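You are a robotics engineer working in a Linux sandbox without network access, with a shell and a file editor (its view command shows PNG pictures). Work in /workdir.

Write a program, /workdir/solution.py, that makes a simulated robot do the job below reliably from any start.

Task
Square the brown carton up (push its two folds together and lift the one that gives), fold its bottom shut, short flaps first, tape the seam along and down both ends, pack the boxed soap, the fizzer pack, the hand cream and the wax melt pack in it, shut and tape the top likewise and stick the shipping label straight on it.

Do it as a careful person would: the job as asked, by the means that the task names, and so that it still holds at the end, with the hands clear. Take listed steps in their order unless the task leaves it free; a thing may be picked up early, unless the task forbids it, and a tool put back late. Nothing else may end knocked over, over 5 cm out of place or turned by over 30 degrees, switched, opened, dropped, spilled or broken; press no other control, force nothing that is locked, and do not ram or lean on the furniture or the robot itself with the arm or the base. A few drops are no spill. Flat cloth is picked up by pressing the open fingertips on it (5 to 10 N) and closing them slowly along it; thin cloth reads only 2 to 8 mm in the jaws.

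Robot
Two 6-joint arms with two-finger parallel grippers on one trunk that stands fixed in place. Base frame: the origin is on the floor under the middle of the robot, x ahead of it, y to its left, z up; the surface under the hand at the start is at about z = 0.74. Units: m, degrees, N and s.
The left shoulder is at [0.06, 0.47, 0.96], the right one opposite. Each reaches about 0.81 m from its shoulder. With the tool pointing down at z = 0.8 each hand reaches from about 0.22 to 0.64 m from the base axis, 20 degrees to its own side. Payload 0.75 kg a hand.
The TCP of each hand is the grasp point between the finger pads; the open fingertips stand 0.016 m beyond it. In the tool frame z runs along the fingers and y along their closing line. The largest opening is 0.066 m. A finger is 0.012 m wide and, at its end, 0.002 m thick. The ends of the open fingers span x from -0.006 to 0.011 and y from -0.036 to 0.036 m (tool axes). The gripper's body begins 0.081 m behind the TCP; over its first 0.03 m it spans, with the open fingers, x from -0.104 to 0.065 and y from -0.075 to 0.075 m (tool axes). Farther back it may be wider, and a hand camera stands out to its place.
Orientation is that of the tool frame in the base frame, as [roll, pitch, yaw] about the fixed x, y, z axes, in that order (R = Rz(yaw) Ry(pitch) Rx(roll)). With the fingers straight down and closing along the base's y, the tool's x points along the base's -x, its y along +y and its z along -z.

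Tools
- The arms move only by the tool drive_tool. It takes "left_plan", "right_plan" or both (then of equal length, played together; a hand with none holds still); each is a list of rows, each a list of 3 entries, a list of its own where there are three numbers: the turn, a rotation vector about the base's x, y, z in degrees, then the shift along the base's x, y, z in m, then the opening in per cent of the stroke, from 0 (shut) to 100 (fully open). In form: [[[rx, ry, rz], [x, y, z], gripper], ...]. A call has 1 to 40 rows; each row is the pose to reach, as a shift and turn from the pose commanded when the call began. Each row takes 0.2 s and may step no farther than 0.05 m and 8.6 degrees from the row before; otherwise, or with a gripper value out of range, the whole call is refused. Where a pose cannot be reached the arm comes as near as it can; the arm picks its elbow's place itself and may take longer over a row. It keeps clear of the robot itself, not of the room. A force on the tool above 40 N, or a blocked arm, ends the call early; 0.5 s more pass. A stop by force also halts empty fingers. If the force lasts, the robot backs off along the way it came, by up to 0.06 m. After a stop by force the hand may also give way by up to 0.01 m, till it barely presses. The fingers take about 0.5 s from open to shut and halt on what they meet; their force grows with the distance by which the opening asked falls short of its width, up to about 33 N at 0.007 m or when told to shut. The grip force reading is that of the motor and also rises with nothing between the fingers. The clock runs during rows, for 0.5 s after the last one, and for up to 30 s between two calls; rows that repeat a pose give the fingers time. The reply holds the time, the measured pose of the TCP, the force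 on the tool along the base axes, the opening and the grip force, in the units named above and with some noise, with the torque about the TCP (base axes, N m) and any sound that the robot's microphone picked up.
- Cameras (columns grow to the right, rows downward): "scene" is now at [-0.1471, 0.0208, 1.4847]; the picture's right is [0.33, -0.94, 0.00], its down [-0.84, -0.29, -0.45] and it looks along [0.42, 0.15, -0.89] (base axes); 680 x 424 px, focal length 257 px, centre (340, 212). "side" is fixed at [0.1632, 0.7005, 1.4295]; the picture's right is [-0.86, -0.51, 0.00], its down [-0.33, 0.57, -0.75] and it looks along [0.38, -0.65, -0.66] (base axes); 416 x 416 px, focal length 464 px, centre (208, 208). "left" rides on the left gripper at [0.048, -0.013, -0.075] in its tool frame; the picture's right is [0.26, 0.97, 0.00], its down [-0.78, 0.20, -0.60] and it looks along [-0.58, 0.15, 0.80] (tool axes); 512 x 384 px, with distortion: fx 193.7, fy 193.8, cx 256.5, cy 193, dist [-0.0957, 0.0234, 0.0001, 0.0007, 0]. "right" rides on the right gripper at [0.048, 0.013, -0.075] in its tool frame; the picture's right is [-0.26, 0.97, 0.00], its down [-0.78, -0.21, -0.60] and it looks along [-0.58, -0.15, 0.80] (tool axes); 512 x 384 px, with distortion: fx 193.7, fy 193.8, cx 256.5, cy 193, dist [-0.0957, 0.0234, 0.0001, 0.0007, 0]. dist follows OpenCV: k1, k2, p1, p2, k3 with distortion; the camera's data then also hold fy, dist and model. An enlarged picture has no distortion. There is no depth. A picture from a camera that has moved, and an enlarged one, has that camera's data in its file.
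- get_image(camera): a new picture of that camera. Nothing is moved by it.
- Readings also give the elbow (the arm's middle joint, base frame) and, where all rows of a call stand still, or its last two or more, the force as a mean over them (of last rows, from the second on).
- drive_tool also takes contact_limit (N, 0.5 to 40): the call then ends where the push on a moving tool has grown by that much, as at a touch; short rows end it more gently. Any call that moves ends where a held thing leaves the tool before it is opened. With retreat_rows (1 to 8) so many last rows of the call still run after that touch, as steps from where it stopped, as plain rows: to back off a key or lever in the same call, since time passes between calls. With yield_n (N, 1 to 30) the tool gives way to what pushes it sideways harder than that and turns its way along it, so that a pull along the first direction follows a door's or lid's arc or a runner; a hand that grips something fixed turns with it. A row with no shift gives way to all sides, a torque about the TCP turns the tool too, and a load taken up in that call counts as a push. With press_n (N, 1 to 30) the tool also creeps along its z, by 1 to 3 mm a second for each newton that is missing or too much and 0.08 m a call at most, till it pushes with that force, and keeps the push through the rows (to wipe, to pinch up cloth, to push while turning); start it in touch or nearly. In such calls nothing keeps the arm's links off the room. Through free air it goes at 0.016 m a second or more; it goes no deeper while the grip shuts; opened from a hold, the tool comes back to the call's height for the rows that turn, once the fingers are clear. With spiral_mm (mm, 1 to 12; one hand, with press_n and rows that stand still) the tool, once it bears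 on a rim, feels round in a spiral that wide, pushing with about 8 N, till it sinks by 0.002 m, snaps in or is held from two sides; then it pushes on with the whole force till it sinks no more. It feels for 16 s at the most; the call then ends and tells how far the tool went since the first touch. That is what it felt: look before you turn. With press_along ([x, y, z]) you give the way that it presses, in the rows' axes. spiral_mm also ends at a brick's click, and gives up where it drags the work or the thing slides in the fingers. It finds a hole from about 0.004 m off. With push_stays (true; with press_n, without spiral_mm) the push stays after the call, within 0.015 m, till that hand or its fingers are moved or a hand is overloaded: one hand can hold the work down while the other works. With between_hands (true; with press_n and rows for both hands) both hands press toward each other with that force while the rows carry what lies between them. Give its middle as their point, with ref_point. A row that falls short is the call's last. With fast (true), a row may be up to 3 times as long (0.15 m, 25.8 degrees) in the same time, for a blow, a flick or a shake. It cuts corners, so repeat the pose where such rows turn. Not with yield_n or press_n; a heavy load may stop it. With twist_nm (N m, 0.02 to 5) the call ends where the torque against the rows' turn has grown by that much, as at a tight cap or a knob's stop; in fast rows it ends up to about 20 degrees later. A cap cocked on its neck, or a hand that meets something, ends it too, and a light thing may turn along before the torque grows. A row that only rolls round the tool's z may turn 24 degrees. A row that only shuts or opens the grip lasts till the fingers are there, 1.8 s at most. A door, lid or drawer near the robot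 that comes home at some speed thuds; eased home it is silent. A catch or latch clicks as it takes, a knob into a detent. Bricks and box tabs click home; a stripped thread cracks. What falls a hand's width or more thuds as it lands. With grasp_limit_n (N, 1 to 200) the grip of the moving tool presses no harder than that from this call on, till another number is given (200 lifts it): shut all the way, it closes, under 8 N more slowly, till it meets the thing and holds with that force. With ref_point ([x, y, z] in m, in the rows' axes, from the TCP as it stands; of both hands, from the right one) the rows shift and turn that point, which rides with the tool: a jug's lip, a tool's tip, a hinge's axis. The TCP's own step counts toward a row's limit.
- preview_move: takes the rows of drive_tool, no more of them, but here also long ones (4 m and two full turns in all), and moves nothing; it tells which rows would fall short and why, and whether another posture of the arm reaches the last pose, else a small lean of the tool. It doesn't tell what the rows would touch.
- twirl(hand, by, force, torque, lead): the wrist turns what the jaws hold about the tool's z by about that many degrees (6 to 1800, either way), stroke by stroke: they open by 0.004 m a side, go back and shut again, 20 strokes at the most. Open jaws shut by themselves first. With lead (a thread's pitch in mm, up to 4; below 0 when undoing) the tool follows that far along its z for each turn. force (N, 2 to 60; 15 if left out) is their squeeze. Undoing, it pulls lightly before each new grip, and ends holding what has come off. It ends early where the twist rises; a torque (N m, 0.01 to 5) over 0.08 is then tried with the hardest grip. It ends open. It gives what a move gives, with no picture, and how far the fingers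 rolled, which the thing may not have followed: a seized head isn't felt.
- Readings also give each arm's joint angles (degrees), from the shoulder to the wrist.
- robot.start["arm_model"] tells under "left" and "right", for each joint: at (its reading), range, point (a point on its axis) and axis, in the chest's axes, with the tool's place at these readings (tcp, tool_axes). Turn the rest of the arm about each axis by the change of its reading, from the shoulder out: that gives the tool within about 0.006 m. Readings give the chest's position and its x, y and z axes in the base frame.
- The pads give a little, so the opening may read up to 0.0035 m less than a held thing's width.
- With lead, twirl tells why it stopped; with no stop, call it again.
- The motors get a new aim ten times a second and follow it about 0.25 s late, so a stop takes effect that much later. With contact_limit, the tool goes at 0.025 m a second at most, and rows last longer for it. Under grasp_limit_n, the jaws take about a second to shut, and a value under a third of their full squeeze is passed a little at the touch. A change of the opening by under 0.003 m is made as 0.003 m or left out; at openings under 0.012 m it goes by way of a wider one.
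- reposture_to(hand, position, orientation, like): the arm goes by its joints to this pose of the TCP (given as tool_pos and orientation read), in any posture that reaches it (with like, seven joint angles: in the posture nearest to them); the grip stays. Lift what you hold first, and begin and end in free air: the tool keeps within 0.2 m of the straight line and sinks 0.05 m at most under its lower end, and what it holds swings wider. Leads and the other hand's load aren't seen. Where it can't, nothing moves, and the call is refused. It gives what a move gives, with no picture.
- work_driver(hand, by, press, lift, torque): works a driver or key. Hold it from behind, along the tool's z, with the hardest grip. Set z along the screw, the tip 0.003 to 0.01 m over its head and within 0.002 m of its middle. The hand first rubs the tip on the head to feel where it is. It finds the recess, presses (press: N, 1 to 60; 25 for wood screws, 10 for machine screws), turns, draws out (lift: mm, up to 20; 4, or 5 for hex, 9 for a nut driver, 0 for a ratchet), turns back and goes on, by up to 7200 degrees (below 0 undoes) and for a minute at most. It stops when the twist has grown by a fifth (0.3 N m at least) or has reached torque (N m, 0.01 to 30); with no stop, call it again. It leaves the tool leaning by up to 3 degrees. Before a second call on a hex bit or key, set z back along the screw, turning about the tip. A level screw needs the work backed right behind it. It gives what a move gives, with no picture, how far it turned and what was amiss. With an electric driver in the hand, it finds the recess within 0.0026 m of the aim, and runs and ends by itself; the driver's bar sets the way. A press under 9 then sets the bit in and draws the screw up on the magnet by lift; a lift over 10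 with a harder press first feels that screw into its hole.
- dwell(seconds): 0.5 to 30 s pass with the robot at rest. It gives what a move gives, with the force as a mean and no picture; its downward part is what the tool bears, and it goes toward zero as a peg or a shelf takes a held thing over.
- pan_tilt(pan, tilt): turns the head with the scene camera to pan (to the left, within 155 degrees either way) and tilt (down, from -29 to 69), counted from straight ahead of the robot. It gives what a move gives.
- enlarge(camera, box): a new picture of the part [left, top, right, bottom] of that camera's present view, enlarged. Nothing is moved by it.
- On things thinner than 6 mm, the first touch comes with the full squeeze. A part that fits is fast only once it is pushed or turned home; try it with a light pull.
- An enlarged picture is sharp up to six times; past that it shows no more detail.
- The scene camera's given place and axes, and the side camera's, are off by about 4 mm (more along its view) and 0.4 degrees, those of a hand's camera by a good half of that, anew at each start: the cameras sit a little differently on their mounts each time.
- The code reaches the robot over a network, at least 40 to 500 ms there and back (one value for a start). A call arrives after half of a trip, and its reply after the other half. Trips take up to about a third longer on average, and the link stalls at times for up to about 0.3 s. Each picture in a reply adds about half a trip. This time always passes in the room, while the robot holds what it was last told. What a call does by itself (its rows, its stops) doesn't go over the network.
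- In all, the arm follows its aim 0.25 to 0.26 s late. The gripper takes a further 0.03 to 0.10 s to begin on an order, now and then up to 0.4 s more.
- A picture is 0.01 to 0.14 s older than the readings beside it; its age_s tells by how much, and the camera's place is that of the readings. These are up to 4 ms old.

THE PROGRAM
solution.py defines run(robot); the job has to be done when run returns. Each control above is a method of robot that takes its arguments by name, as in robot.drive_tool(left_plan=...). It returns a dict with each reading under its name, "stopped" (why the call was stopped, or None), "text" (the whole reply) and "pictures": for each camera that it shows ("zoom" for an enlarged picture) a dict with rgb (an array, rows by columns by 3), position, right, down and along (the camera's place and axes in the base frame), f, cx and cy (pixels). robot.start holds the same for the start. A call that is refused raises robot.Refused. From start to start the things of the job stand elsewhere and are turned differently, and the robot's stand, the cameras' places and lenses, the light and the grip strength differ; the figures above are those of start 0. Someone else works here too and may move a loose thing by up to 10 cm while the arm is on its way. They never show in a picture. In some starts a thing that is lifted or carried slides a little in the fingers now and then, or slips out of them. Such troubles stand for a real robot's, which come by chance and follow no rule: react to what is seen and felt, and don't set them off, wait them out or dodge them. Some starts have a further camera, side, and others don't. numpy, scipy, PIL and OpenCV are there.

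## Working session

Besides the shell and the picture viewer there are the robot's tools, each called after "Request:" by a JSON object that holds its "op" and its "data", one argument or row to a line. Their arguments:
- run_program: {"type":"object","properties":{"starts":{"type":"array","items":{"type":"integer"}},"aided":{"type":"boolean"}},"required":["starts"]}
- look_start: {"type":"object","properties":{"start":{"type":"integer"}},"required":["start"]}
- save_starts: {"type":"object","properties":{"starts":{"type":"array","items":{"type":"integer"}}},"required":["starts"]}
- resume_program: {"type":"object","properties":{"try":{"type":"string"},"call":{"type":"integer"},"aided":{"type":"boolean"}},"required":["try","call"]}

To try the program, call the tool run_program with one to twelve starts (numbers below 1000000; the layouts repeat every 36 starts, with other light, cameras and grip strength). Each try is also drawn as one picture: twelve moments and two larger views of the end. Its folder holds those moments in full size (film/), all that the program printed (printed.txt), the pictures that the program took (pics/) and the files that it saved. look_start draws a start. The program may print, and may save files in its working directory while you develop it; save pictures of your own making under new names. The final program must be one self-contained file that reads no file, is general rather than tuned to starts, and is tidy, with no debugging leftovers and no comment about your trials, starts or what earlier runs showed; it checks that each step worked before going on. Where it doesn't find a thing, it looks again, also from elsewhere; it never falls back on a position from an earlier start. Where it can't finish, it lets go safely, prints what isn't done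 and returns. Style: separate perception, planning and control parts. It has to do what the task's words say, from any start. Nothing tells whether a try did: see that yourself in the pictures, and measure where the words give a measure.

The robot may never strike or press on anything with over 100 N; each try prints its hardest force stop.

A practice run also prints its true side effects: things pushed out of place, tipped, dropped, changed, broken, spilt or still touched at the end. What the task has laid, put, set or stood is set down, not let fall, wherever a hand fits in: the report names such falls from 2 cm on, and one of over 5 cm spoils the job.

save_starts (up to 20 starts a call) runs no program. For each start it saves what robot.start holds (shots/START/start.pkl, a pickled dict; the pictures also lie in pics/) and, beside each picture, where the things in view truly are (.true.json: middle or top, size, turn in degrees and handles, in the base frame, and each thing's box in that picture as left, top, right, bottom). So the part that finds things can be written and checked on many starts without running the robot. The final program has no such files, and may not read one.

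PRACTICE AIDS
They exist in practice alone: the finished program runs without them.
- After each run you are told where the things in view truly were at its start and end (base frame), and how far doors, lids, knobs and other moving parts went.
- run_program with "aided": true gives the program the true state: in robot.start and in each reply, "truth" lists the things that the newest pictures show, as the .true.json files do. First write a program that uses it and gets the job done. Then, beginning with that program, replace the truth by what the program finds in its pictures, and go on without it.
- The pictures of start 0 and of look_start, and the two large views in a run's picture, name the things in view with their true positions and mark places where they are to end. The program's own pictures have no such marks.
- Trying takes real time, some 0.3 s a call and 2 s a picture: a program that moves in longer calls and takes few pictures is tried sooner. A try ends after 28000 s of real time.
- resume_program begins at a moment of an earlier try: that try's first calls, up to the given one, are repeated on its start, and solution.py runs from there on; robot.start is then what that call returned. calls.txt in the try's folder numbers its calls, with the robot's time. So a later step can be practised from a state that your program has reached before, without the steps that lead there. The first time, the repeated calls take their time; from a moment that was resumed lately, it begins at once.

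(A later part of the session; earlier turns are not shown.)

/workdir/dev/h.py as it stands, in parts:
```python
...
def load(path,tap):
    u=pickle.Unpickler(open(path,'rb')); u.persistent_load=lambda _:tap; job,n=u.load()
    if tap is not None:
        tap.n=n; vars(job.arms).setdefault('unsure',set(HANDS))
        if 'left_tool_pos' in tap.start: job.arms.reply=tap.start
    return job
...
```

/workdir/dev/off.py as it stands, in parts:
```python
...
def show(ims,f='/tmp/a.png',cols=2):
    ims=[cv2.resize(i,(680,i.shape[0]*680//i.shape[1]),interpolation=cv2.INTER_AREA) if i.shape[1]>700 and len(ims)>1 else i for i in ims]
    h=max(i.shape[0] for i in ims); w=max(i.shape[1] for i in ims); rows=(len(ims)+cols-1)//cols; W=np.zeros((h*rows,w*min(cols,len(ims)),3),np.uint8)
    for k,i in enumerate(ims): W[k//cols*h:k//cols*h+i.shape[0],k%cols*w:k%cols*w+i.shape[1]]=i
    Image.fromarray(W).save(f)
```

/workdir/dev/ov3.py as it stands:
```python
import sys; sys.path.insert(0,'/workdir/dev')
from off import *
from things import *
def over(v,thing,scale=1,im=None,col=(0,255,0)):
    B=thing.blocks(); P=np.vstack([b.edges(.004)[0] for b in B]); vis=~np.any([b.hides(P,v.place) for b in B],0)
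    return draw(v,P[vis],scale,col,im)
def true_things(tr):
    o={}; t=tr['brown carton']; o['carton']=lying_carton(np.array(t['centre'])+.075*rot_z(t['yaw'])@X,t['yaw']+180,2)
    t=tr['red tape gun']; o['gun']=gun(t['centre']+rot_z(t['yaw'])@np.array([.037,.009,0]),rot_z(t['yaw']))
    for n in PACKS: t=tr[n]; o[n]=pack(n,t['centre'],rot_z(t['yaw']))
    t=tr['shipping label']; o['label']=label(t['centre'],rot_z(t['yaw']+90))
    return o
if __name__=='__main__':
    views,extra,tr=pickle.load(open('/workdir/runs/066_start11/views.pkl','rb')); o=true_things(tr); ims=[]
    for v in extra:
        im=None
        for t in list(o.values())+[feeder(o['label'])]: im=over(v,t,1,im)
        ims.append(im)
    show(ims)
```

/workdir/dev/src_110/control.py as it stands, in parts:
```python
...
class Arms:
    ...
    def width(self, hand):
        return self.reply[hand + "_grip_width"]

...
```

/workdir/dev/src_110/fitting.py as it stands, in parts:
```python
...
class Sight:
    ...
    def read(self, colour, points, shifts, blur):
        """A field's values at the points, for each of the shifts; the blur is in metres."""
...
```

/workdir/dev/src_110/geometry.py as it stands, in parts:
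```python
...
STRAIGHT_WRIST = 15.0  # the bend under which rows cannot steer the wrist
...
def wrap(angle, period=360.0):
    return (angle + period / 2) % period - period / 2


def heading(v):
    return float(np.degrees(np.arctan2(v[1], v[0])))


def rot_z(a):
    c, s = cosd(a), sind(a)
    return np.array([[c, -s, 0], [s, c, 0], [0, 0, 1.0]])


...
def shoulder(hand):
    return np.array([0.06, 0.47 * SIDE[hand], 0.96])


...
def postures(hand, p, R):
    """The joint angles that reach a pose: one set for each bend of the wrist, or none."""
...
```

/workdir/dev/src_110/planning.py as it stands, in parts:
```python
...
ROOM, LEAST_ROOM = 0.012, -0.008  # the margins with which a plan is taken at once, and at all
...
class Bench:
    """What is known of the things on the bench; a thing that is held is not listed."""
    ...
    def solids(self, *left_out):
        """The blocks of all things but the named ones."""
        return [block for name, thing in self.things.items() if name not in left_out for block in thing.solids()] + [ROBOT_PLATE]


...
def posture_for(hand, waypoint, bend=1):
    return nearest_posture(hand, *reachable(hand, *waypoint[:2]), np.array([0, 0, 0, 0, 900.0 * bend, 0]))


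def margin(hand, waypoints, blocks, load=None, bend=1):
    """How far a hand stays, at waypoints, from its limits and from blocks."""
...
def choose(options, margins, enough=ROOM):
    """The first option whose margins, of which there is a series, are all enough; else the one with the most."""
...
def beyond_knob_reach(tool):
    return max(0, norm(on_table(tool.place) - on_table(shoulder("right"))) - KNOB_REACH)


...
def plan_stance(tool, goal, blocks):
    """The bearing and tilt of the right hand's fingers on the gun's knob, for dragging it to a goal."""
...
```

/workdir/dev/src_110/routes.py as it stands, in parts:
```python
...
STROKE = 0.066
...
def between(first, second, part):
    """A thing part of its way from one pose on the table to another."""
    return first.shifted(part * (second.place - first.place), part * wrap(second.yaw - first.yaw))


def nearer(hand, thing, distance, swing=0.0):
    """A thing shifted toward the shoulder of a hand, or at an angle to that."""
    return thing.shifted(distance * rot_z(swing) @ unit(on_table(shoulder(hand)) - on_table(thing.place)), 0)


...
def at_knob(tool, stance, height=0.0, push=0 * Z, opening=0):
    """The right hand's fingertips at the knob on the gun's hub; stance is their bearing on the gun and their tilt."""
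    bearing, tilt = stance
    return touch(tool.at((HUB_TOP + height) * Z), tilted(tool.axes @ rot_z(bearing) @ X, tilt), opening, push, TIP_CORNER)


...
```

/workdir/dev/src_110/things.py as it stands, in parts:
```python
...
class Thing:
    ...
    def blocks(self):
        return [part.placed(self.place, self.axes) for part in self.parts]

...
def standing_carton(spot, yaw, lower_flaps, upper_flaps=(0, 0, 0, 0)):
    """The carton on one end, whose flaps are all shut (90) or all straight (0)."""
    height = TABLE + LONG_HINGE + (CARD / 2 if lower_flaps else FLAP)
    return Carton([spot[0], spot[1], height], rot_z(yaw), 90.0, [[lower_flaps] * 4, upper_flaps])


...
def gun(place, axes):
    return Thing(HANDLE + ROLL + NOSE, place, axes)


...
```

```bash
cd /workdir; for s in 71 76; do tail -n 75 runs/110_start$s/calls.txt | head -0; done; ls runs/110_start76/pics | grep png | tail -32 | tr '\n' ' '; echo;  ls runs/110_start71/pics | grep png | tail -36 | tr '\n' ' '; sed -n 1,170p src/finding.py
```

```text
490_left.png 496_left.png 501_zoom.png 504_zoom.png 509_left.png 519_zoom.png 537_left.png 538_zoom.png 539_zoom.png 543_zoom.png 544_right.png 560_zoom.png 561_zoom.png 562_zoom.png 564_right.png 566_left.png 573_zoom.png 574_zoom.png 575_zoom.png 577_right.png 580_left.png 587_zoom.png 588_zoom.png 589_zoom.png 591_right.png 593_left.png 600_zoom.png 603_zoom.png 604_right.png 613_zoom.png 614_zoom.png 628_zoom.png 
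479_zoom.png 480_right.png 486_zoom.png 487_left.png 493_left.png 496_zoom.png 500_zoom.png 504_left.png 513_zoom.png 531_left.png 532_zoom.png 533_zoom.png 537_zoom.png 538_right.png 556_zoom.png 557_zoom.png 558_zoom.png 560_right.png 562_left.png 570_zoom.png 571_zoom.png 572_zoom.png 574_right.png 576_left.png 583_zoom.png 584_zoom.png 585_zoom.png 587_right.png 589_left.png 597_zoom.png 607_zoom.png 609_zoom.png 610_right.png 619_zoom.png 620_zoom.png 634_zoom.png from fitting import *
import functools
from scipy import ndimage
from scipy.optimize import least_squares

# ======================================================================
# Perception: finding the things of the job
# ======================================================================

EDGE_SEEN, CARTON_SEEN, THING_SEEN = 0.14, 0.16, 0.55  # the least support for a fit
CARTON_CLEAR = 0.32  # the support at which no other states need be tried
PACK_ATTITUDES = [np.eye(3), turn(X, 90), turn(Y, 90)]


def best_fit(fits, least):
    """The thing of the fit (thing, support) with the most support, or None if that is too little."""
    thing, support = max(fits, key=lambda fit: fit[1], default=(None, 0))
    return thing if support >= least else None


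def find_flat_carton(sights, others):
    return best_fit([search(sights, lying_carton((0.37, 0.05), 90, 2), 0.2, 40, others, keep=6)], CARTON_SEEN)


def find_carton(sights, others, guesses, shears=()):
    """The carton, in one of the guessed states and not far from the guessed place; its shear is the best of those given."""
    def fit(guess, reach, swing):
        carton, support = search(sights, guess, reach, swing, others)
        if len(shears):
            at_shear = functools.partial(sheared, sights, carton)
            carton, support = refine(sights, at_shear(fit_angle(sights, at_shear, shears, others)), others)
        return carton, support - 0.2 * norm(carton.place - guess.place)

    fits = [fit(guess, *scope) for guess in guesses for scope in ((0.015, 6), (0.12, 24))]
    if max(support for _, support in fits) < CARTON_CLEAR:
        fits += [fit(guess.changed(shear), 0.12, 24) for guess in guesses for shear in shears[::5]]
    carton = best_fit(fits, CARTON_SEEN)
    for changes in (grid(30, 3), grid(1, 1)) if carton and len(shears) else ():
        near = sorted(set(np.clip(carton.shear + changes, shears[0], shears[-1])))
        carton = best_fit([refine(sights, sheared(sights, carton, shear), others) for shear in near], 0)
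    return carton


def fit_gun(sights, guess, others):
    """The gun whose roll is near that of the guess, wherever its handle points, with its support."""
    roll, _ = search(sights, Thing(ROLL, guess.place, guess.axes), 0.02, 0, others, keep=1)

    def shown(angle):
        match = Match(sights, Thing(HANDLE + NOSE, roll.place, rot_z(angle) @ guess.axes), roll.blocks() + others, 0.012)
        return (match.colour_support()[0] - 0.2) * match.colour_count - 0.03 * abs(angle)

    return search(sights, gun(roll.place, rot_z(max(range(-180, 180, 5), key=shown)) @ guess.axes), 0.006, 8, others, keep=1)


def roll_offset(sight, tool):
    """How far from its known place a hand's camera sees the gun's roll, going by its size instead of its height."""
    roll, ray = Thing(ROLL, tool.place, tool.axes), tool.place - sight.view.place
    found = best_fit([refine([sight], roll.shifted(ray * rise / ray[2], 0)) for rise in grid(0.009, 0.0015)], THING_SEEN)
    return found.place - tool.place if found else 0 * Z


def is_propped(tool):
    return tool.axes[2, 2] < cosd(4)


def find_gun(sights, others):
    """The gun, lying flat or, after a fall, propped up on something."""
    hubs = blobs(sights[0], "red", GUN_HEIGHT + HUB_TOP, 0.0008)[:4]
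    fits = [fit_gun(sights, gun(hub - HUB_TOP * Z, rot_z(-90)), others) for hub in hubs]
    flat = best_fit(fits, 0.3)
    if flat and not best_fit(fits, THING_SEEN + 0.1):
        propped = [search(sights, flat.shifted(0.1 * sind(pitch) * Z, pitch, flat.axes[:, 1]), 0.012, 15, others, keep=1)[0] for pitch in (0, 5, 9)]
        freed = [refine_freely(sights, tool, others, np.eye(3)) for tool in propped]
        fits += [(tool, support - 0.08) for tool, support in freed if is_propped(tool)]
    return best_fit(fits, THING_SEEN)


def find_label(sights, others):
    spots = blobs(sights[0], "white", FEEDER_TOP, 0.002)[:4]
    return best_fit([search(sights, label(spot, np.eye(3)), 0.035, 90, others, keep=2) for spot in spots], THING_SEEN)


def fit_held_label(sight, sheet, grip, pads):
    """How a label that droops from a grip sits in the plane of the pads (axes), with the share of its outline that fits."""
    white = cv2.morphologyEx((sight.field("white", 0.5) > 0.5).astype(np.uint8), cv2.MORPH_CLOSE, np.ones((15, 15)))
    patches, _ = ndimage.label(ndimage.binary_fill_holes(white))

    def under(image, points, order):
        return ndimage.map_coordinates(image, (sight.view.project(points) - 0.5).T[::-1], order=order, mode="nearest")

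    own = patches == 1 + np.bincount(under(patches, sheet.blocks()[1].skin(0.01), 0), minlength=2)[1:].argmax()
    distance = ndimage.distance_transform_edt(~own) - ndimage.distance_transform_edt(own)
    distance = blurred(distance - 0.5 * np.sign(distance), 1)

    def seated(state):
        G = turn(pads[:, 2], state[2])
        return sheet.moved(grip + G @ (sheet.place - grip) + pads[:, :2] @ state[:2] / 1000, G @ sheet.axes)

    def outline(state):
        thing = seated(state)
        return grip + (thing.place + label_outline(state[5:]) @ thing.axes.T - grip) @ turn(thing.axes[:, :2] @ state[3:5]).T

    def misfit(state):
        return np.r_[under(distance, outline(state)[shown], 1), (state - usual) / spread]

    usual, spread = np.array([[0, 0, 0, -7, 0] + [6.0] * 5, [5, 5, 10, 6, 3] + [10] * 5])  # slide (mm), turn, roll, pitch, bends
    state = usual
    for _ in range(3):
        shown = sight.shown(outline(state), [])
        state = least_squares(misfit, state, loss="soft_l1").x
    return seated(state), (np.abs(misfit(state)[:shown.sum()]) < 2.5).sum() / len(shown)


def find_pack(name, sights, others, floor_at, attitudes=PACK_ATTITUDES[:1]):
    """A pack that rests, in one of the attitudes, at the height floor_at(place)."""
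    fits = []
    for axes in attitudes:
        height = np.abs(axes[2]) @ PACKS[name]
        for spot in blobs(sights[0], name, TABLE + BOARD / 2 + 0.7 * height, 0.0005)[:3]:
            fits.append(search(sights, pack(name, np.r_[spot[:2], floor_at(spot) + height / 2], axes), 0.016, 90, others))
    return best_fit(fits, THING_SEEN)


def find_bench_edge(sight):
    """How far ahead the bench top begins, or at least is seen to."""
    x, y = np.meshgrid(np.arange(0.15, 0.33, 0.002), np.linspace(-0.1, 0.25, 30))
    level = np.median(sight.view.sample(np.dstack([x, y, np.full_like(x, TABLE)]))[..., 0], 0)
    return float(x[0, level < 0.7 * np.median(level[-15:])].max(initial=0.15))


def find_bare_depth(sight, y_from, y_to):
    """How far ahead the bench top is seen to be bare, in a strip beside the packs."""
    x, y = np.meshgrid(np.arange(0.36, 0.53, 0.004), np.linspace(y_from, y_to, 10))
    tint, light = sight.view.sample(np.dstack([x, y, np.full_like(x, TABLE)]), np.dstack([sight.tint, sight.light])).T
    odd = (tint > 0.2) | (light < np.median(light[:8], 0) - 0.25)
    return float(x[0, odd.sum(1) > 1].min(initial=0.53))


def fit_angle(sights, make, angles, others):
    """The angle for which the thing make(angle) fits best."""
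    def score(angle, blur):
        match = Match(sights, make(angle), others)
        return (match.edge_support(blur=blur)[0] - EDGE_SEEN) * match.count

    rough = max(angles, key=lambda angle: score(angle, 0.002))
    return float(max(rough + np.arange(-2, 2.1, 1.0), key=lambda angle: score(angle, 0.001)))


def sheared(sights, carton, shear):
    """The carton at another shear; if it lies, its top wall stays where it is in the first picture."""
    top, other = carton.blocks()[6].centre, carton.changed(max(shear, 2))
    ray, shift = top - sights[0].view.place, top - other.blocks()[6].centre
    return other.shifted((shift - ray * shift[2] / ray[2]) * carton.axes[2, 1], 0)


def fit_flaps(sights, carton, others, walls, angles):
    """The carton with the upper flaps of a pair of walls as the sights show them: both at one angle, then each near that."""
    def with_flaps(chosen, angle):
        flaps = carton.flaps.copy()
        flaps[1, list(chosen)] = angle
        return carton.changed(flaps=flaps)

    common = fit_angle(sights, lambda angle: with_flaps(walls, angle), angles, others)
    carton = with_flaps(walls, common)
    for wall in walls:
        carton = with_flaps([wall], fit_angle(sights, lambda angle: with_flaps([wall], angle), common + grid(21, 3), others))
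    return carton


def tape_cover(sights, carton):
```

View /workdir/runs/110_start76/film.png

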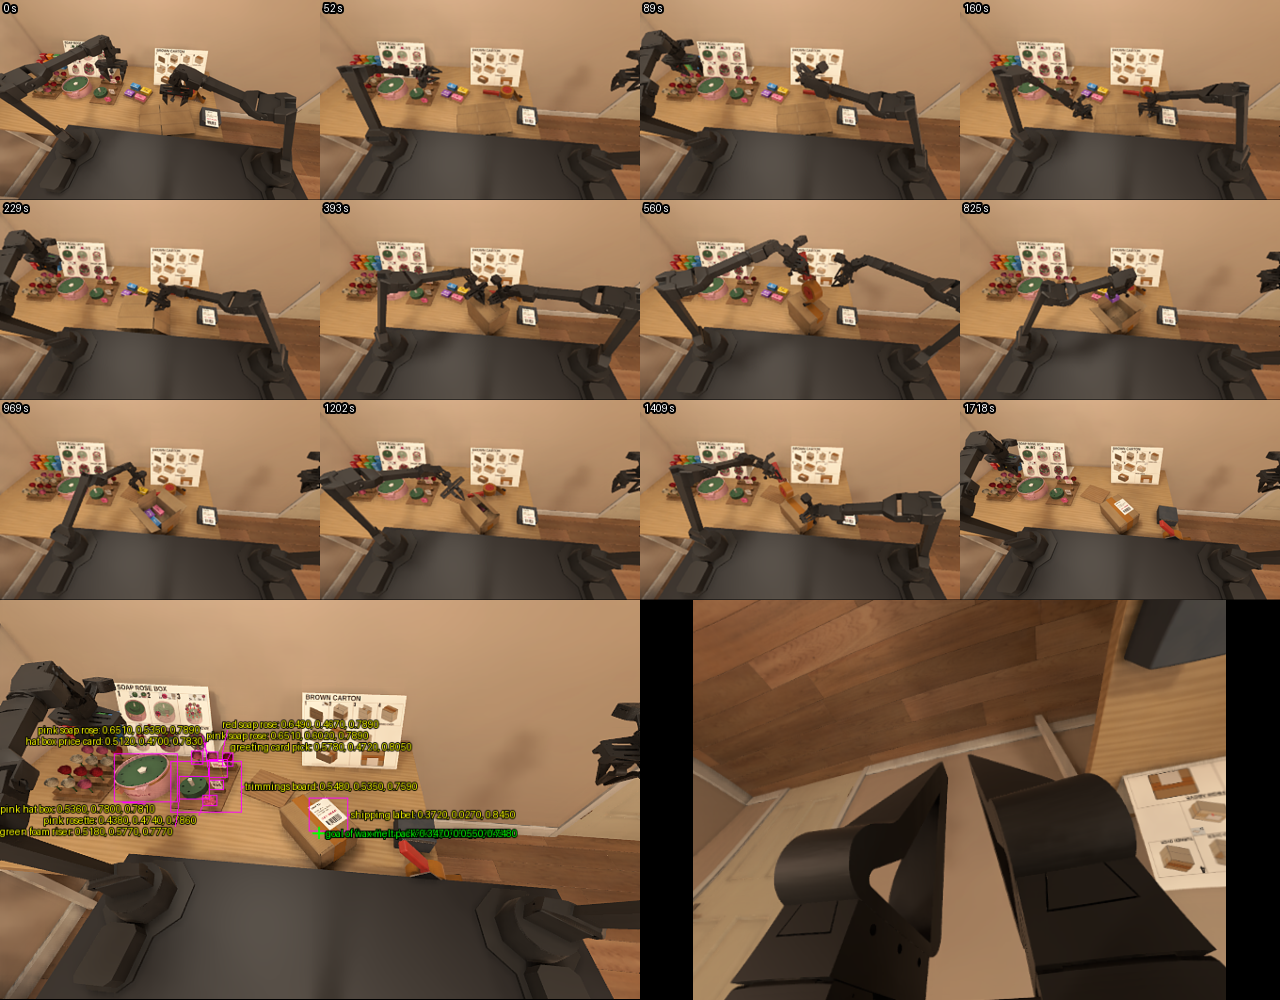

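```bash
cd /workdir; sed -n '/^50[0-9] /,/^530 /p' runs/110_start76/calls.txt | tr '\n' ';' | cut -c1-900; echo; grep -n "^def at_knob" -A12 src/routes.py; grep -n "^def dragged" -A12 src/routes.py; grep -n "KNOB_WIDTH =\|KNOB_WIDTH,\|STROKE =\|STRAIGHT_WRIST =\|JOINT_LOW\b.*=\|JOINT_HIGH\b.*=" src/*.py; dev/p <<'E'
ims=[]
for s,ns in ((76,('539_zoom','544_right','560_zoom','561_zoom')),(71,('533_zoom','538_right','556_zoom','557_zoom'))):
    for n in ns: ims.append(cv2.resize(cv2.imread(f'runs/110_start{s}/pics/{n}.png')[...,::-1],(400,260)))
show(ims,cols=4)
E
cat runs/110_start76/pics/544_right.json | cut -c1-400
```

```text
500 1506.6 s drive_tool;501 1506.8 s enlarge;502 1508.2 s enlarge;503 1508.5 s enlarge;504 1515.9 s drive_tool;505 1516.1 s get_image;506 1525.2 s drive_tool;507 1525.3 s get_image;508 1527.9 s drive_tool;509 1529.8 s drive_tool;510 1533.6 s drive_tool;511 1537.5 s drive_tool;512 1543.6 s drive_tool;513 1549.2 s drive_tool;514 1549.4 s enlarge;515 1550.6 s enlarge;516 1550.9 s enlarge;517 1558.2 s drive_tool;518 1558.3 s get_image;519 1567.3 s drive_tool;520 1567.5 s get_image;521 1570.0 s drive_tool;522 1571.8 s drive_tool;523 1575.5 s drive_tool;524 1579.4 s drive_tool;525 1585.6 s drive_tool;526 1591.1 s drive_tool;527 1591.3 s enlarge;528 1592.5 s enlarge;529 1592.8 s enlarge;530 1600.2 s drive_tool;

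213:def at_knob(tool, stance, height=0.0, push=0 * Z, opening=0):
214-    """The right hand's fingertips at the knob on the gun's hub; stance is their bearing on the gun and their tilt."""
215-    bearing, tilt = stance
216-    return touch(tool.at((HUB_TOP + height) * Z), tilted(tool.axes @ rot_z(bearing) @ X, tilt), opening, push, TIP_CORNER)
217-
218-
219-def on_roll(tool, height=0.0, push=0 * Z):
220-    """The right hand's fingertips on the near rim of the gun's roll."""
221-    outward = on_table(tool.place) - on_table(shoulder("right"))
222-    point = tool.place - 0.044 * unit(outward) + (HUB_TOP + height) * Z
223-    return {"right": touch(point, tilted(unit(outward), np.interp(norm(outward), [0.75, 0.78, 0.8], [38, 44, 52])), 15, push, TIP_CORNER)}
224-
225-
51:def dragged(start, goal, force, parts):
52-    """Poses and pushes with which a thing is pressed on and dragged over parts of its way from one pose to another."""
53-    way = goal.place - start.place
54-    return [(between(start, goal, part), force * (min(part * 3, 0.3) * way / max(norm(way), 0.02) - Z)) for part in parts]
55-
56-
57-def dragging(item, height=0.0, push=0 * Z):
58-    """The left hand's fingertips on top of a pack, to drag it."""
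59-    outward = on_table(item.place) - on_table(shoulder("left"))
60-    point = np.r_[item.place[:2], item.blocks()[0].skin(1)[:, 2].max() + height]
61-    return {"left": touch(point, tilted(unit(outward), np.interp(norm(outward), [0.55, 0.72, 0.75], [15, 46, 53])), 30, push, TIP_CORNER)}
62-
63-
src/geometry.py:13:JOINT_LOW = np.array([-175.0, -104.0, 2.0, -175.0, -105.0, -175.0])
src/geometry.py:14:JOINT_HIGH = np.array([175.0, 70.0, 178.0, 175.0, 126.0, 175.0])
src/geometry.py:19:STRAIGHT_WRIST = 15.0  # the bend under which rows cannot steer the wrist
src/routes.py:12:STROKE = 0.066
src/things.py:16:HANDLE_END, HANDLE_Y, HUB_TOP, KNOB_WIDTH = -0.19, -0.0265, 0.0245, 0.028
{"position": [0.586, -0.1229, 0.8502], "right": [-0.6741, 0.7081, 0.2102], "down": [0.1764, -0.122, 0.9767], "along": [0.7173, 0.6955, -0.0426], "f": 193.7, "cx": 256.5, "cy": 193.0, "fy": 193.8, "dist": [-0.0957, 0.0234, 0.0001, 0.0007, 0], "model": "radial", "age_s": 0.041}
```

View /tmp/a.png

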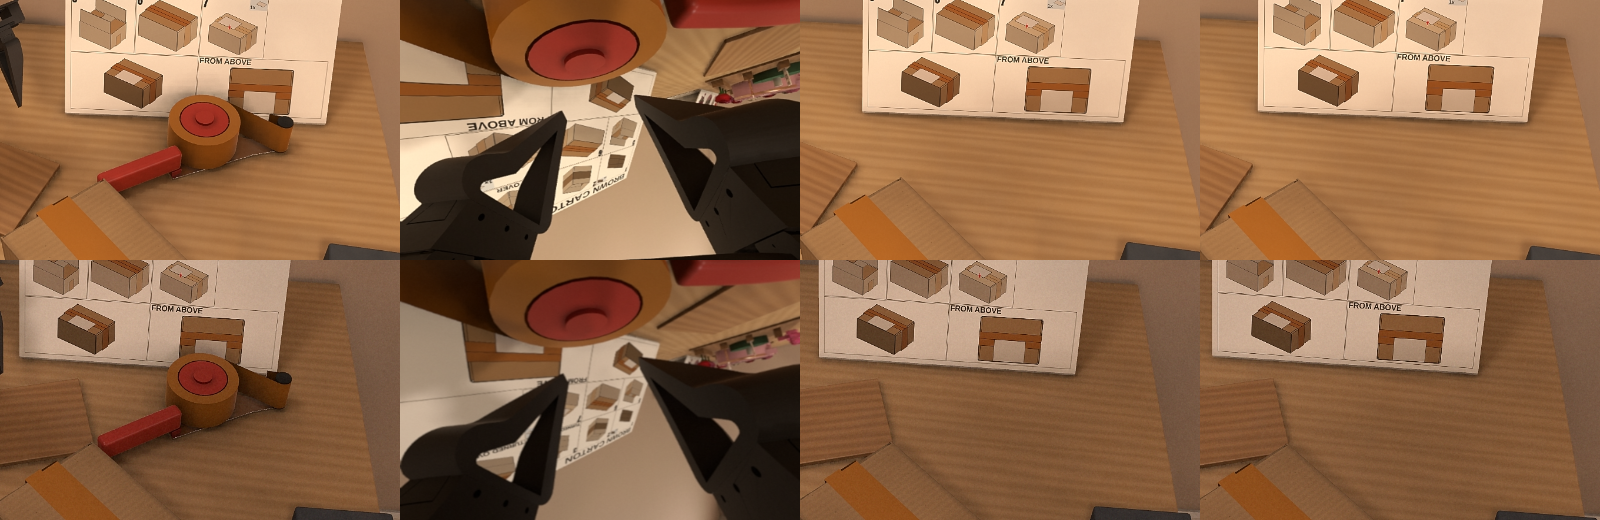

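```bash
cd /workdir; sed -n '/^48[0-9] /,/^501 /p' runs/110_start76/calls.txt | tr '\n' ';' | cut -c1-700; echo; cat dev/t3.py | head -20; sed -n 1,30p src/geometry.py; dev/p <<'E'
import json,pickle
from job import *
for s,n in ((76,'544_right'),(71,'538_right')):
    d=json.load(open(f'runs/110_start{s}/pics/{n}.json'))
    C=np.column_stack([d['right'],d['down'],d['along']]); T=np.column_stack([[-0.26,0.97,0],[-0.78,-0.21,-0.6],[-0.58,-0.15,0.8]])
    U,_,V=np.linalg.svd(C@np.linalg.inv(T)); R=U@V; p=np.array(d['position'])-R@[0.048,0.013,-0.075]
    print(s,p.round(3),R[:,2].round(2),heading(R[:,2]),np.degrees(np.arccos(-R[2,2])),[q.round() for q in postures('right',p,R)])
L=pickle.load(open('dev/lay36.pkl','rb')); print(type(L)); print(L[4]['gun'] if 'gun' in L[4] else L[4][0]['gun'])
E
```

```text
480 1458.3 s enlarge;481 1459.6 s enlarge;482 1466.6 s drive_tool;483 1474.0 s drive_tool;484 1475.7 s drive_tool;485 1475.9 s enlarge;486 1477.1 s get_image;487 1479.2 s drive_tool;488 1480.8 s drive_tool;489 1482.7 s drive_tool;490 1484.1 s drive_tool;491 1485.4 s drive_tool;492 1488.0 s drive_tool;493 1489.5 s drive_tool;494 1493.0 s drive_tool;495 1495.3 s drive_tool;496 1497.5 s drive_tool;497 1499.0 s drive_tool;498 1499.9 s reposture_to;499 1501.5 s reposture_to;500 1506.6 s drive_tool;501 1506.8 s enlarge;

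import sys,time; sys.path.insert(0,'/workdir/dev')
from ov3 import *
from planning import *
L=pickle.load(open('/workdir/dev/lay36.pkl','rb'))
f=lambda t:f'({t.place[0]:.3f},{t.place[1]:.3f},{t.yaw:.0f})'
for k in [int(a) for a in sys.argv[1:]] or range(36):
    o=dict(L[k]); clutter=o.pop('clutter'); b=Bench(o,o.pop('edge'),lambda *y:.42); t0=time.time(); s=f'{k:2} '
    flat,m=plan_opening(b); s+=f'open {f(flat)} {m*1000:.0f} '; o['carton']=tube_from(flat)
    W,m=plan_standing(b,False); s+=f'| W {f(W)} {m*1000:.0f} '; o['carton']=W
    g,m=plan_gun(gun_options(b),W)
    if g: s+=f"| gun {f(o['gun'])}>{f(g[0])} t{g[1]} {m*1000:.0f} k{plan_stance(o['gun'],g[0],b.solids('gun'))[1]*1000:.0f} "; o['gun']=g[0]
    o['carton']=W.folded(90,90)
    l,m=plan_lying(b); s+=f'| L {f(l)} {m*1000:.0f} '; o['carton']=l
    W,m=plan_standing(b,True); s+=f'| W2 {f(W)} {m*1000:.0f} '; g,m=plan_gun(gun_options(b),W); s+=f'{f(g[0])} {m*1000:.0f}' if g else ''
    print(s,f'{time.time()-t0:.0f}s',flush=True)
import copy

import numpy as np
from scipy.spatial.transform import Rotation

# ======================================================================
# Geometry and kinematics
# ======================================================================

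X, Y, Z = np.eye(3)
HANDS = ("left", "right")
SIDE = {"left": 1, "right": -1}
JOINT_LOW = np.array([-175.0, -104.0, 2.0, -175.0, -105.0, -175.0])
JOINT_HIGH = np.array([175.0, 70.0, 178.0, 175.0, 126.0, 175.0])
UPPER_ARM = np.array([0.06, 0.0, 0.3])
FOREARM = 0.3
WRIST_TO_TCP = 0.2
REACH = 0.604  # of the wrist from the shoulder
STRAIGHT_WRIST = 15.0  # the bend under which rows cannot steer the wrist


class Failure(Exception):
    """A step of the job has not worked."""


class Slipped(Failure):
    """A held thing has left the fingers."""


class Spoilt(Failure):
76 [ 0.65  -0.06   0.841] [ 0.47  0.63 -0.62] 53.15642138638185 51.78598988137515 [array([ 30.,  59.,  50.,  42.,  28., -53.]), array([  30.,   59.,   50., -138.,  -28.,  127.])]
71 [ 0.642 -0.039  0.842] [ 0.49  0.61 -0.62] 51.47468878600238 51.46409260957318 [array([ 33.,  60.,  49.,  35.,  26., -47.]), array([  33.,   60.,   49., -145.,  -26.,  133.])]
<class 'dict'>
<things.Thing object at 0x7f55bc6beba0>
```

```bash
cd /workdir; cat > dev/t5.py <<'E'
import sys,time,pickle; sys.path[:0]=['/workdir/dev','/workdir/src']
from ov3 import *
from planning import *
L=pickle.load(open('/workdir/dev/lay36.pkl','rb'))
f=lambda t:f'({t.place[0]:.3f},{t.place[1]:.3f},{t.yaw:.0f})'
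def info(a,b,blocks):
    st,m=plan_stance(a,b,blocks); Q=np.array([posture_for('right',at_knob(between(a,b,t),st)) for t in np.linspace(0,1,11)])
    return f'st {wrap(st[0]-(heading(a.place+b.place-2*shoulder("right"))-between(a,b,.5).yaw),360):.0f},{st[1]} m{m*1000:.0f} q5 {Q[0,4]:.0f}/{Q[:,4].min():.0f}/{Q[-1,4]:.0f} dq4 {np.abs(np.diff(Q[:,3])).max():.0f} q2 {Q[:,1].max():.0f}'
for k in [int(a) for a in sys.argv[1:]] or range(36):
    o=dict(L[k]); clutter=o.pop('clutter'); b=Bench(o,o.pop('edge'),lambda *y:.42); s=f'{k:2} '; home=o['gun']; home=nearer('right',home,beyond_knob_reach(home))
    W=standing_carton((max(.335,b.edge+.07),.05),45,90,[90]*4); o['carton']=W
    for g in [gun(np.r_[p,home.place[2]],rot_z(a)@home.axes) for p,a in (((.655,-.05),12),((.6,-.045),12),((.56,-.1),0))]:
        s+=' | '+info(g,home,b.solids('gun'))
    print(s,f(home),flush=True)
E
python dev/t5.py 4 35 3 0 1 28 24
```

```text
 4  | st -20,53 m9 q5 23/21/25 dq4 6 q2 62 | st -10,40 m14 q5 28/19/19 dq4 2 q2 55 | st -20,40 m21 q5 27/22/22 dq4 1 q2 45 (0.597,-0.152,-93)
35  | st -20,53 m10 q5 22/21/26 dq4 5 q2 62 | st 0,40 m14 q5 27/19/19 dq4 2 q2 55 | st -10,40 m13 q5 18/18/21 dq4 1 q2 47 (0.597,-0.110,-90)
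 3  | st -20,53 m8 q5 26/-23/-23 dq4 175 q2 63 | st -20,40 m18 q5 35/21/21 dq4 2 q2 58 | st 20,40 m17 q5 20/20/27 dq4 2 q2 43 (0.599,-0.217,-90)
 0  | st 10,53 m7 q5 22/17/17 dq4 4 q2 63 | st 10,53 m6 q5 15/14/17 dq4 5 q2 64 | st -10,53 m2 q5 -14/-14/19 dq4 170 q2 64 (0.677,-0.062,-93)
 1  | st 0,47 m9 q5 25/23/23 dq4 2 q2 63 | st 10,47 m11 q5 20/20/24 dq4 2 q2 61 | st -20,53 m11 q5 -23/-23/24 dq4 177 q2 62 (0.668,-0.079,-103)
28  | st 10,53 m8 q5 18/-19/-19 dq4 164 q2 61 | st 20,40 m18 q5 35/21/21 dq4 4 q2 57 | st 20,40 m16 q5 20/20/25 dq4 4 q2 43 (0.577,-0.248,-76)
24  | st 10,53 m7 q5 19/18/18 dq4 2 q2 64 | st 0,47 m1 q5 14/14/29 dq4 1 q2 67 | st -10,53 m7 q5 -16/-16/17 dq4 172 q2 64 (0.712,-0.119,-80)
```

```bash
cd /workdir; for s in 69 70 71 72 73 74 75 76 77 78 79 80; do echo -n "$s $(stat -c %y runs/110_start$s/pics/006_scene.png | cut -c12-19) $(stat -c %y runs/110_start$s/film.png | cut -c12-19); "; done; echo; dev/p <<'E'
sub('planning','''        for pose in (tool, goal):
            yield margin("right", [at_knob(pose, stance, height, opening=75) for height in (0, 0.03)], blocks + pose.blocks()[-1:])

    return choose(((outward + swing, tilt) for tilt in (40, 30, 47, 53) for swing in (0, -10, 10, -20, 20)), margins)
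''','''        rooms = [margin("right", [at_knob(pose, stance, height, opening=75) for height in (0, 0.03)], blocks + pose.blocks()[-1:])
                 for pose in (tool, goal)]
        yield min(rooms)
        if min(rooms) >= LEAST_ROOM:
            bends = [abs(posture_for("right", at_knob(between(tool, goal, part), stance))[4]) for part in np.linspace(0, 1, 7)]
            yield 0.001 * (min(bends) - STRAIGHT_WRIST)

    stances = [(outward + swing, tilt) for swings in ((0, -10, 10, -20, 20), (-30, 30, -40, 40)) for tilt in (40, 30, 47, 53) for swing in swings]
    return choose(stances, margins)
''')
sub('worker','''            opening = self.arms.grip[hand] if self.held[hand] else max(self.arms.grip[hand], 20)
''','''            opening, width = self.arms.grip[hand], 100 * self.arms.width(hand) / STROKE
            if not self.held[hand]:
                opening = min(width + 30, 100) if width > opening + 6 else max(opening, 20)
''')
E
python dev/t5.py 4 35 3 0 1 28 24 9 10 11 12 13 14 15 16; grep -n "def hand_parts" -A14 src/*.py | cut -c1-200
```

```text
69 00:00:00 00:00:00; 70 00:00:00 00:00:00; 71 00:00:00 00:00:00; 72 00:00:00 00:00:00; 73 00:00:00 00:00:00; 74 00:00:00 00:00:00; 75 00:00:00 00:00:00; 76 00:00:00 00:00:00; 77 00:00:00 00:00:00; 78 00:00:00 00:00:00; 79 00:00:00 00:00:00; 80 00:00:00 00:00:00; 
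 4  | st -20,53 m6 q5 23/21/25 dq4 6 q2 62 | st -30,40 m14 q5 42/35/35 dq4 1 q2 60 | st 0,30 m17 q5 33/32/33 dq4 1 q2 46 (0.597,-0.152,-93)
35  | st -20,53 m6 q5 22/21/26 dq4 5 q2 62 | st -20,40 m16 q5 33/31/31 dq4 2 q2 57 | st 0,30 m17 q5 32/32/37 dq4 0 q2 51 (0.597,-0.110,-90)
 3  | st -20,53 m6 q5 26/-23/-23 dq4 175 q2 63 | st -30,40 m12 q5 44/29/29 dq4 2 q2 61 | st 0,30 m13 q5 33/28/28 dq4 2 q2 46 (0.599,-0.217,-90)
 0  | st 10,53 m2 q5 22/17/17 dq4 4 q2 63 | st 20,53 m2 q5 26/25/26 dq4 3 q2 66 | st -20,53 m0 q5 -23/-23/28 dq4 176 q2 67 (0.677,-0.062,-93)
 1  | st 0,47 m8 q5 25/23/23 dq4 2 q2 63 | st 20,47 m7 q5 29/29/31 dq4 2 q2 63 | st -20,47 m6 q5 22/22/32 dq4 4 q2 64 (0.668,-0.079,-103)
28  | st -20,53 m6 q5 26/-24/-24 dq4 173 q2 63 | st 30,40 m13 q5 43/30/30 dq4 3 q2 60 | st 10,30 m12 q5 33/27/27 dq4 2 q2 46 (0.577,-0.248,-76)
24  | st 10,53 m3 q5 19/18/18 dq4 2 q2 64 | st 20,53 m0 q5 23/23/29 dq4 3 q2 67 | st -20,53 m2 q5 26/22/26 dq4 7 q2 66 (0.712,-0.119,-80)
 9  | st 10,53 m2 q5 22/17/17 dq4 4 q2 63 | st 20,53 m2 q5 26/25/26 dq4 3 q2 66 | st -10,47 m-3 q5 12/12/31 dq4 8 q2 67 (0.676,-0.059,-85)
10  | st -20,53 m8 q5 26/23/23 dq4 3 q2 63 | st -20,40 m18 q5 36/33/33 dq4 0 q2 58 | st -20,40 m13 q5 29/28/29 dq4 2 q2 54 (0.669,-0.177,-90)
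11  | st -20,53 m7 q5 26/22/22 dq4 5 q2 63 | st 20,40 m12 q5 35/27/27 dq4 1 q2 57 | st 0,30 m18 q5 33/33/36 dq4 1 q2 50 (0.638,-0.197,-102)
12  | st -20,53 m8 q5 25/24/24 dq4 2 q2 63 | st -10,40 m14 q5 29/29/30 dq4 0 q2 56 | st -20,40 m14 q5 29/29/33 dq4 2 q2 57 (0.678,-0.163,-75)
13  | st -10,47 m8 q5 24/23/27 dq4 4 q2 63 | st 0,40 m13 q5 28/28/32 dq4 2 q2 59 | st 20,40 m10 q5 26/26/39 dq4 2 q2 62 (0.602,-0.022,-93)
14  | st -20,53 m6 q5 26/-23/-23 dq4 175 q2 63 | st -30,40 m12 q5 44/29/29 dq4 2 q2 61 | st 0,30 m13 q5 33/28/28 dq4 2 q2 46 (0.601,-0.221,-87)
15  | st -20,53 m6 q5 25/-23/-23 dq4 175 q2 63 | st -30,40 m13 q5 44/31/31 dq4 2 q2 61 | st 0,30 m14 q5 33/29/29 dq4 1 q2 46 (0.599,-0.202,-90)
16  | st -20,53 m6 q5 25/-23/-23 dq4 175 q2 63 | st -30,40 m13 q5 44/30/30 dq4 2 q2 61 | st 0,30 m13 q5 33/28/28 dq4 1 q2 46 (0.594,-0.212,-90)
src/things.py:219:def hand_parts(width):
src/things.py-220-    """The gripper in its tool frame: the body, then the fingers."""
src/things.py-221-    body = [span((-0.024, 0.017), (-0.077, 0.077), (-0.1, -0.077)), span((0, 0.065), (-0.022, 0.022), (-0.1, -0.07)),
src/things.py-222-            span((-0.105, 0), (-0.028, 0.028), (-0.14, -0.095)), cylinder((0, 0), 0.035, -0.235, -0.1)]
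src/things.py-223-    fingers = [span(x, sorted([side * width / 2, side * (width / 2 + thick)]), z) for side in (1, -1)
src/things.py-224-               for x, thick, z in (((-0.008, 0.013), 0.005, (-0.005, 0.016)), ((-0.016, 0.019), 0.013, (-0.035, -0.005)),
src/things.py-225-                                   ((-0.022, 0.024), 0.02, (-0.055, -0.035)), ((-0.027, 0.028), 0.027, (-0.077, -0.055)))]
src/things.py-226-    return body, fingers
src/things.py-227-
src/things.py-228-
src/things.py-229-def limb(start, end, radius):
src/things.py-230-    return Block((start + end) / 2, (2 * radius, 2 * radius, norm(end - start) + radius),
src/things.py-231-                 frame_zx(end - start, np.cross(end - start, Z)), is_round=True)
src/things.py-232-
src/things.py-233-
```

```bash
cd /workdir; grep -rhoE "out of reach[^]]{0,200}" runs/*/dev.log runs/*/printed.txt 2>/dev/null | sed -E 's/[0-9]+(\.[0-9]+)?/N/g' | sort | uniq -c | sort -rn | head -8 | cut -c1-260; grep -rlE "from this posture" runs/*/dev.log | tail -8; grep -h "zero\|calib" runs/109_start*/dev.log | head -8 | cut -c1-220; cat > /tmp/t6.py <<'E'
import sys; sys.argv=['x','4']
exec(open('/workdir/dev/t5.py').read())
g=gun(np.r_[.655,-.05,home.place[2]],rot_z(12)@home.axes); blocks=b.solids('gun')
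out=heading(g.place+home.place-2*shoulder("right"))-between(g,home,.5).yaw
for tilt in (40,47,53,58):
    print(tilt,*[f"{sw}:{min(margin('right',[at_knob(p,(out+sw,tilt),h,opening=75) for h in (0,.03)],blocks+p.blocks()[-1:]) for p in (g,home))*1000:.0f}/{min(abs(posture_for('right',at_knob(between(g,home,t),(out+sw,tilt)))[4]) for t in np.linspace(0,1,7)):.0f}" for sw in (-40,-30,-20,-10,0,10,20,30)])
E
python /tmp/t6.py 2>&1 | tail -5
```

```text
     27 out of reach, approached as far as the arm can: row N (row N: joint N at its end (N is at the should'
     16 out of reach"))
      8 out of reach.
      6 out of reach
      2 out of reach, approached as far as the arm can: row N (row N: the arm would meet the robot's body; short by N m and N degrees)"
      2 out of reach, approached as far as the arm can: row N (row N: the arm can't take that pose from this posture; short by N m and N degrees).
      2 out of reach, approached as far as the arm can: row N (row N: joint N at its end (N is at the shoulder); short by N m and N degrees)'
      2 out of reach, approached as far as the arm can: row N (row N: joint N at its end (N is at the shou'
runs/082_start0/dev.log
 4  | st -20,53 m6 q5 23/21/25 dq4 6 q2 62 | st -30,40 m14 q5 42/35/35 dq4 1 q2 60 | st 0,30 m17 q5 33/32/33 dq4 1 q2 46 (0.597,-0.152,-93)
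40 -40:-74/46 -30:-60/36 -20:-50/28 -10:-5/20 0:-4/15 10:-10/16 20:-57/22 30:-70/30
47 -40:-59/44 -30:-6/34 -20:4/24 -10:3/14 0:-15/4 10:-10/7 20:-3/17 30:-55/27
53 -40:-17/44 -30:1/33 -20:9/21 -10:5/11 0:-13/1 10:-8/9 20:4/18 30:-11/28
58 -40:-11/44 -30:4/31 -20:11/19 -10:-8/8 0:-13/3 10:5/13 20:3/22 30:-6/31
```

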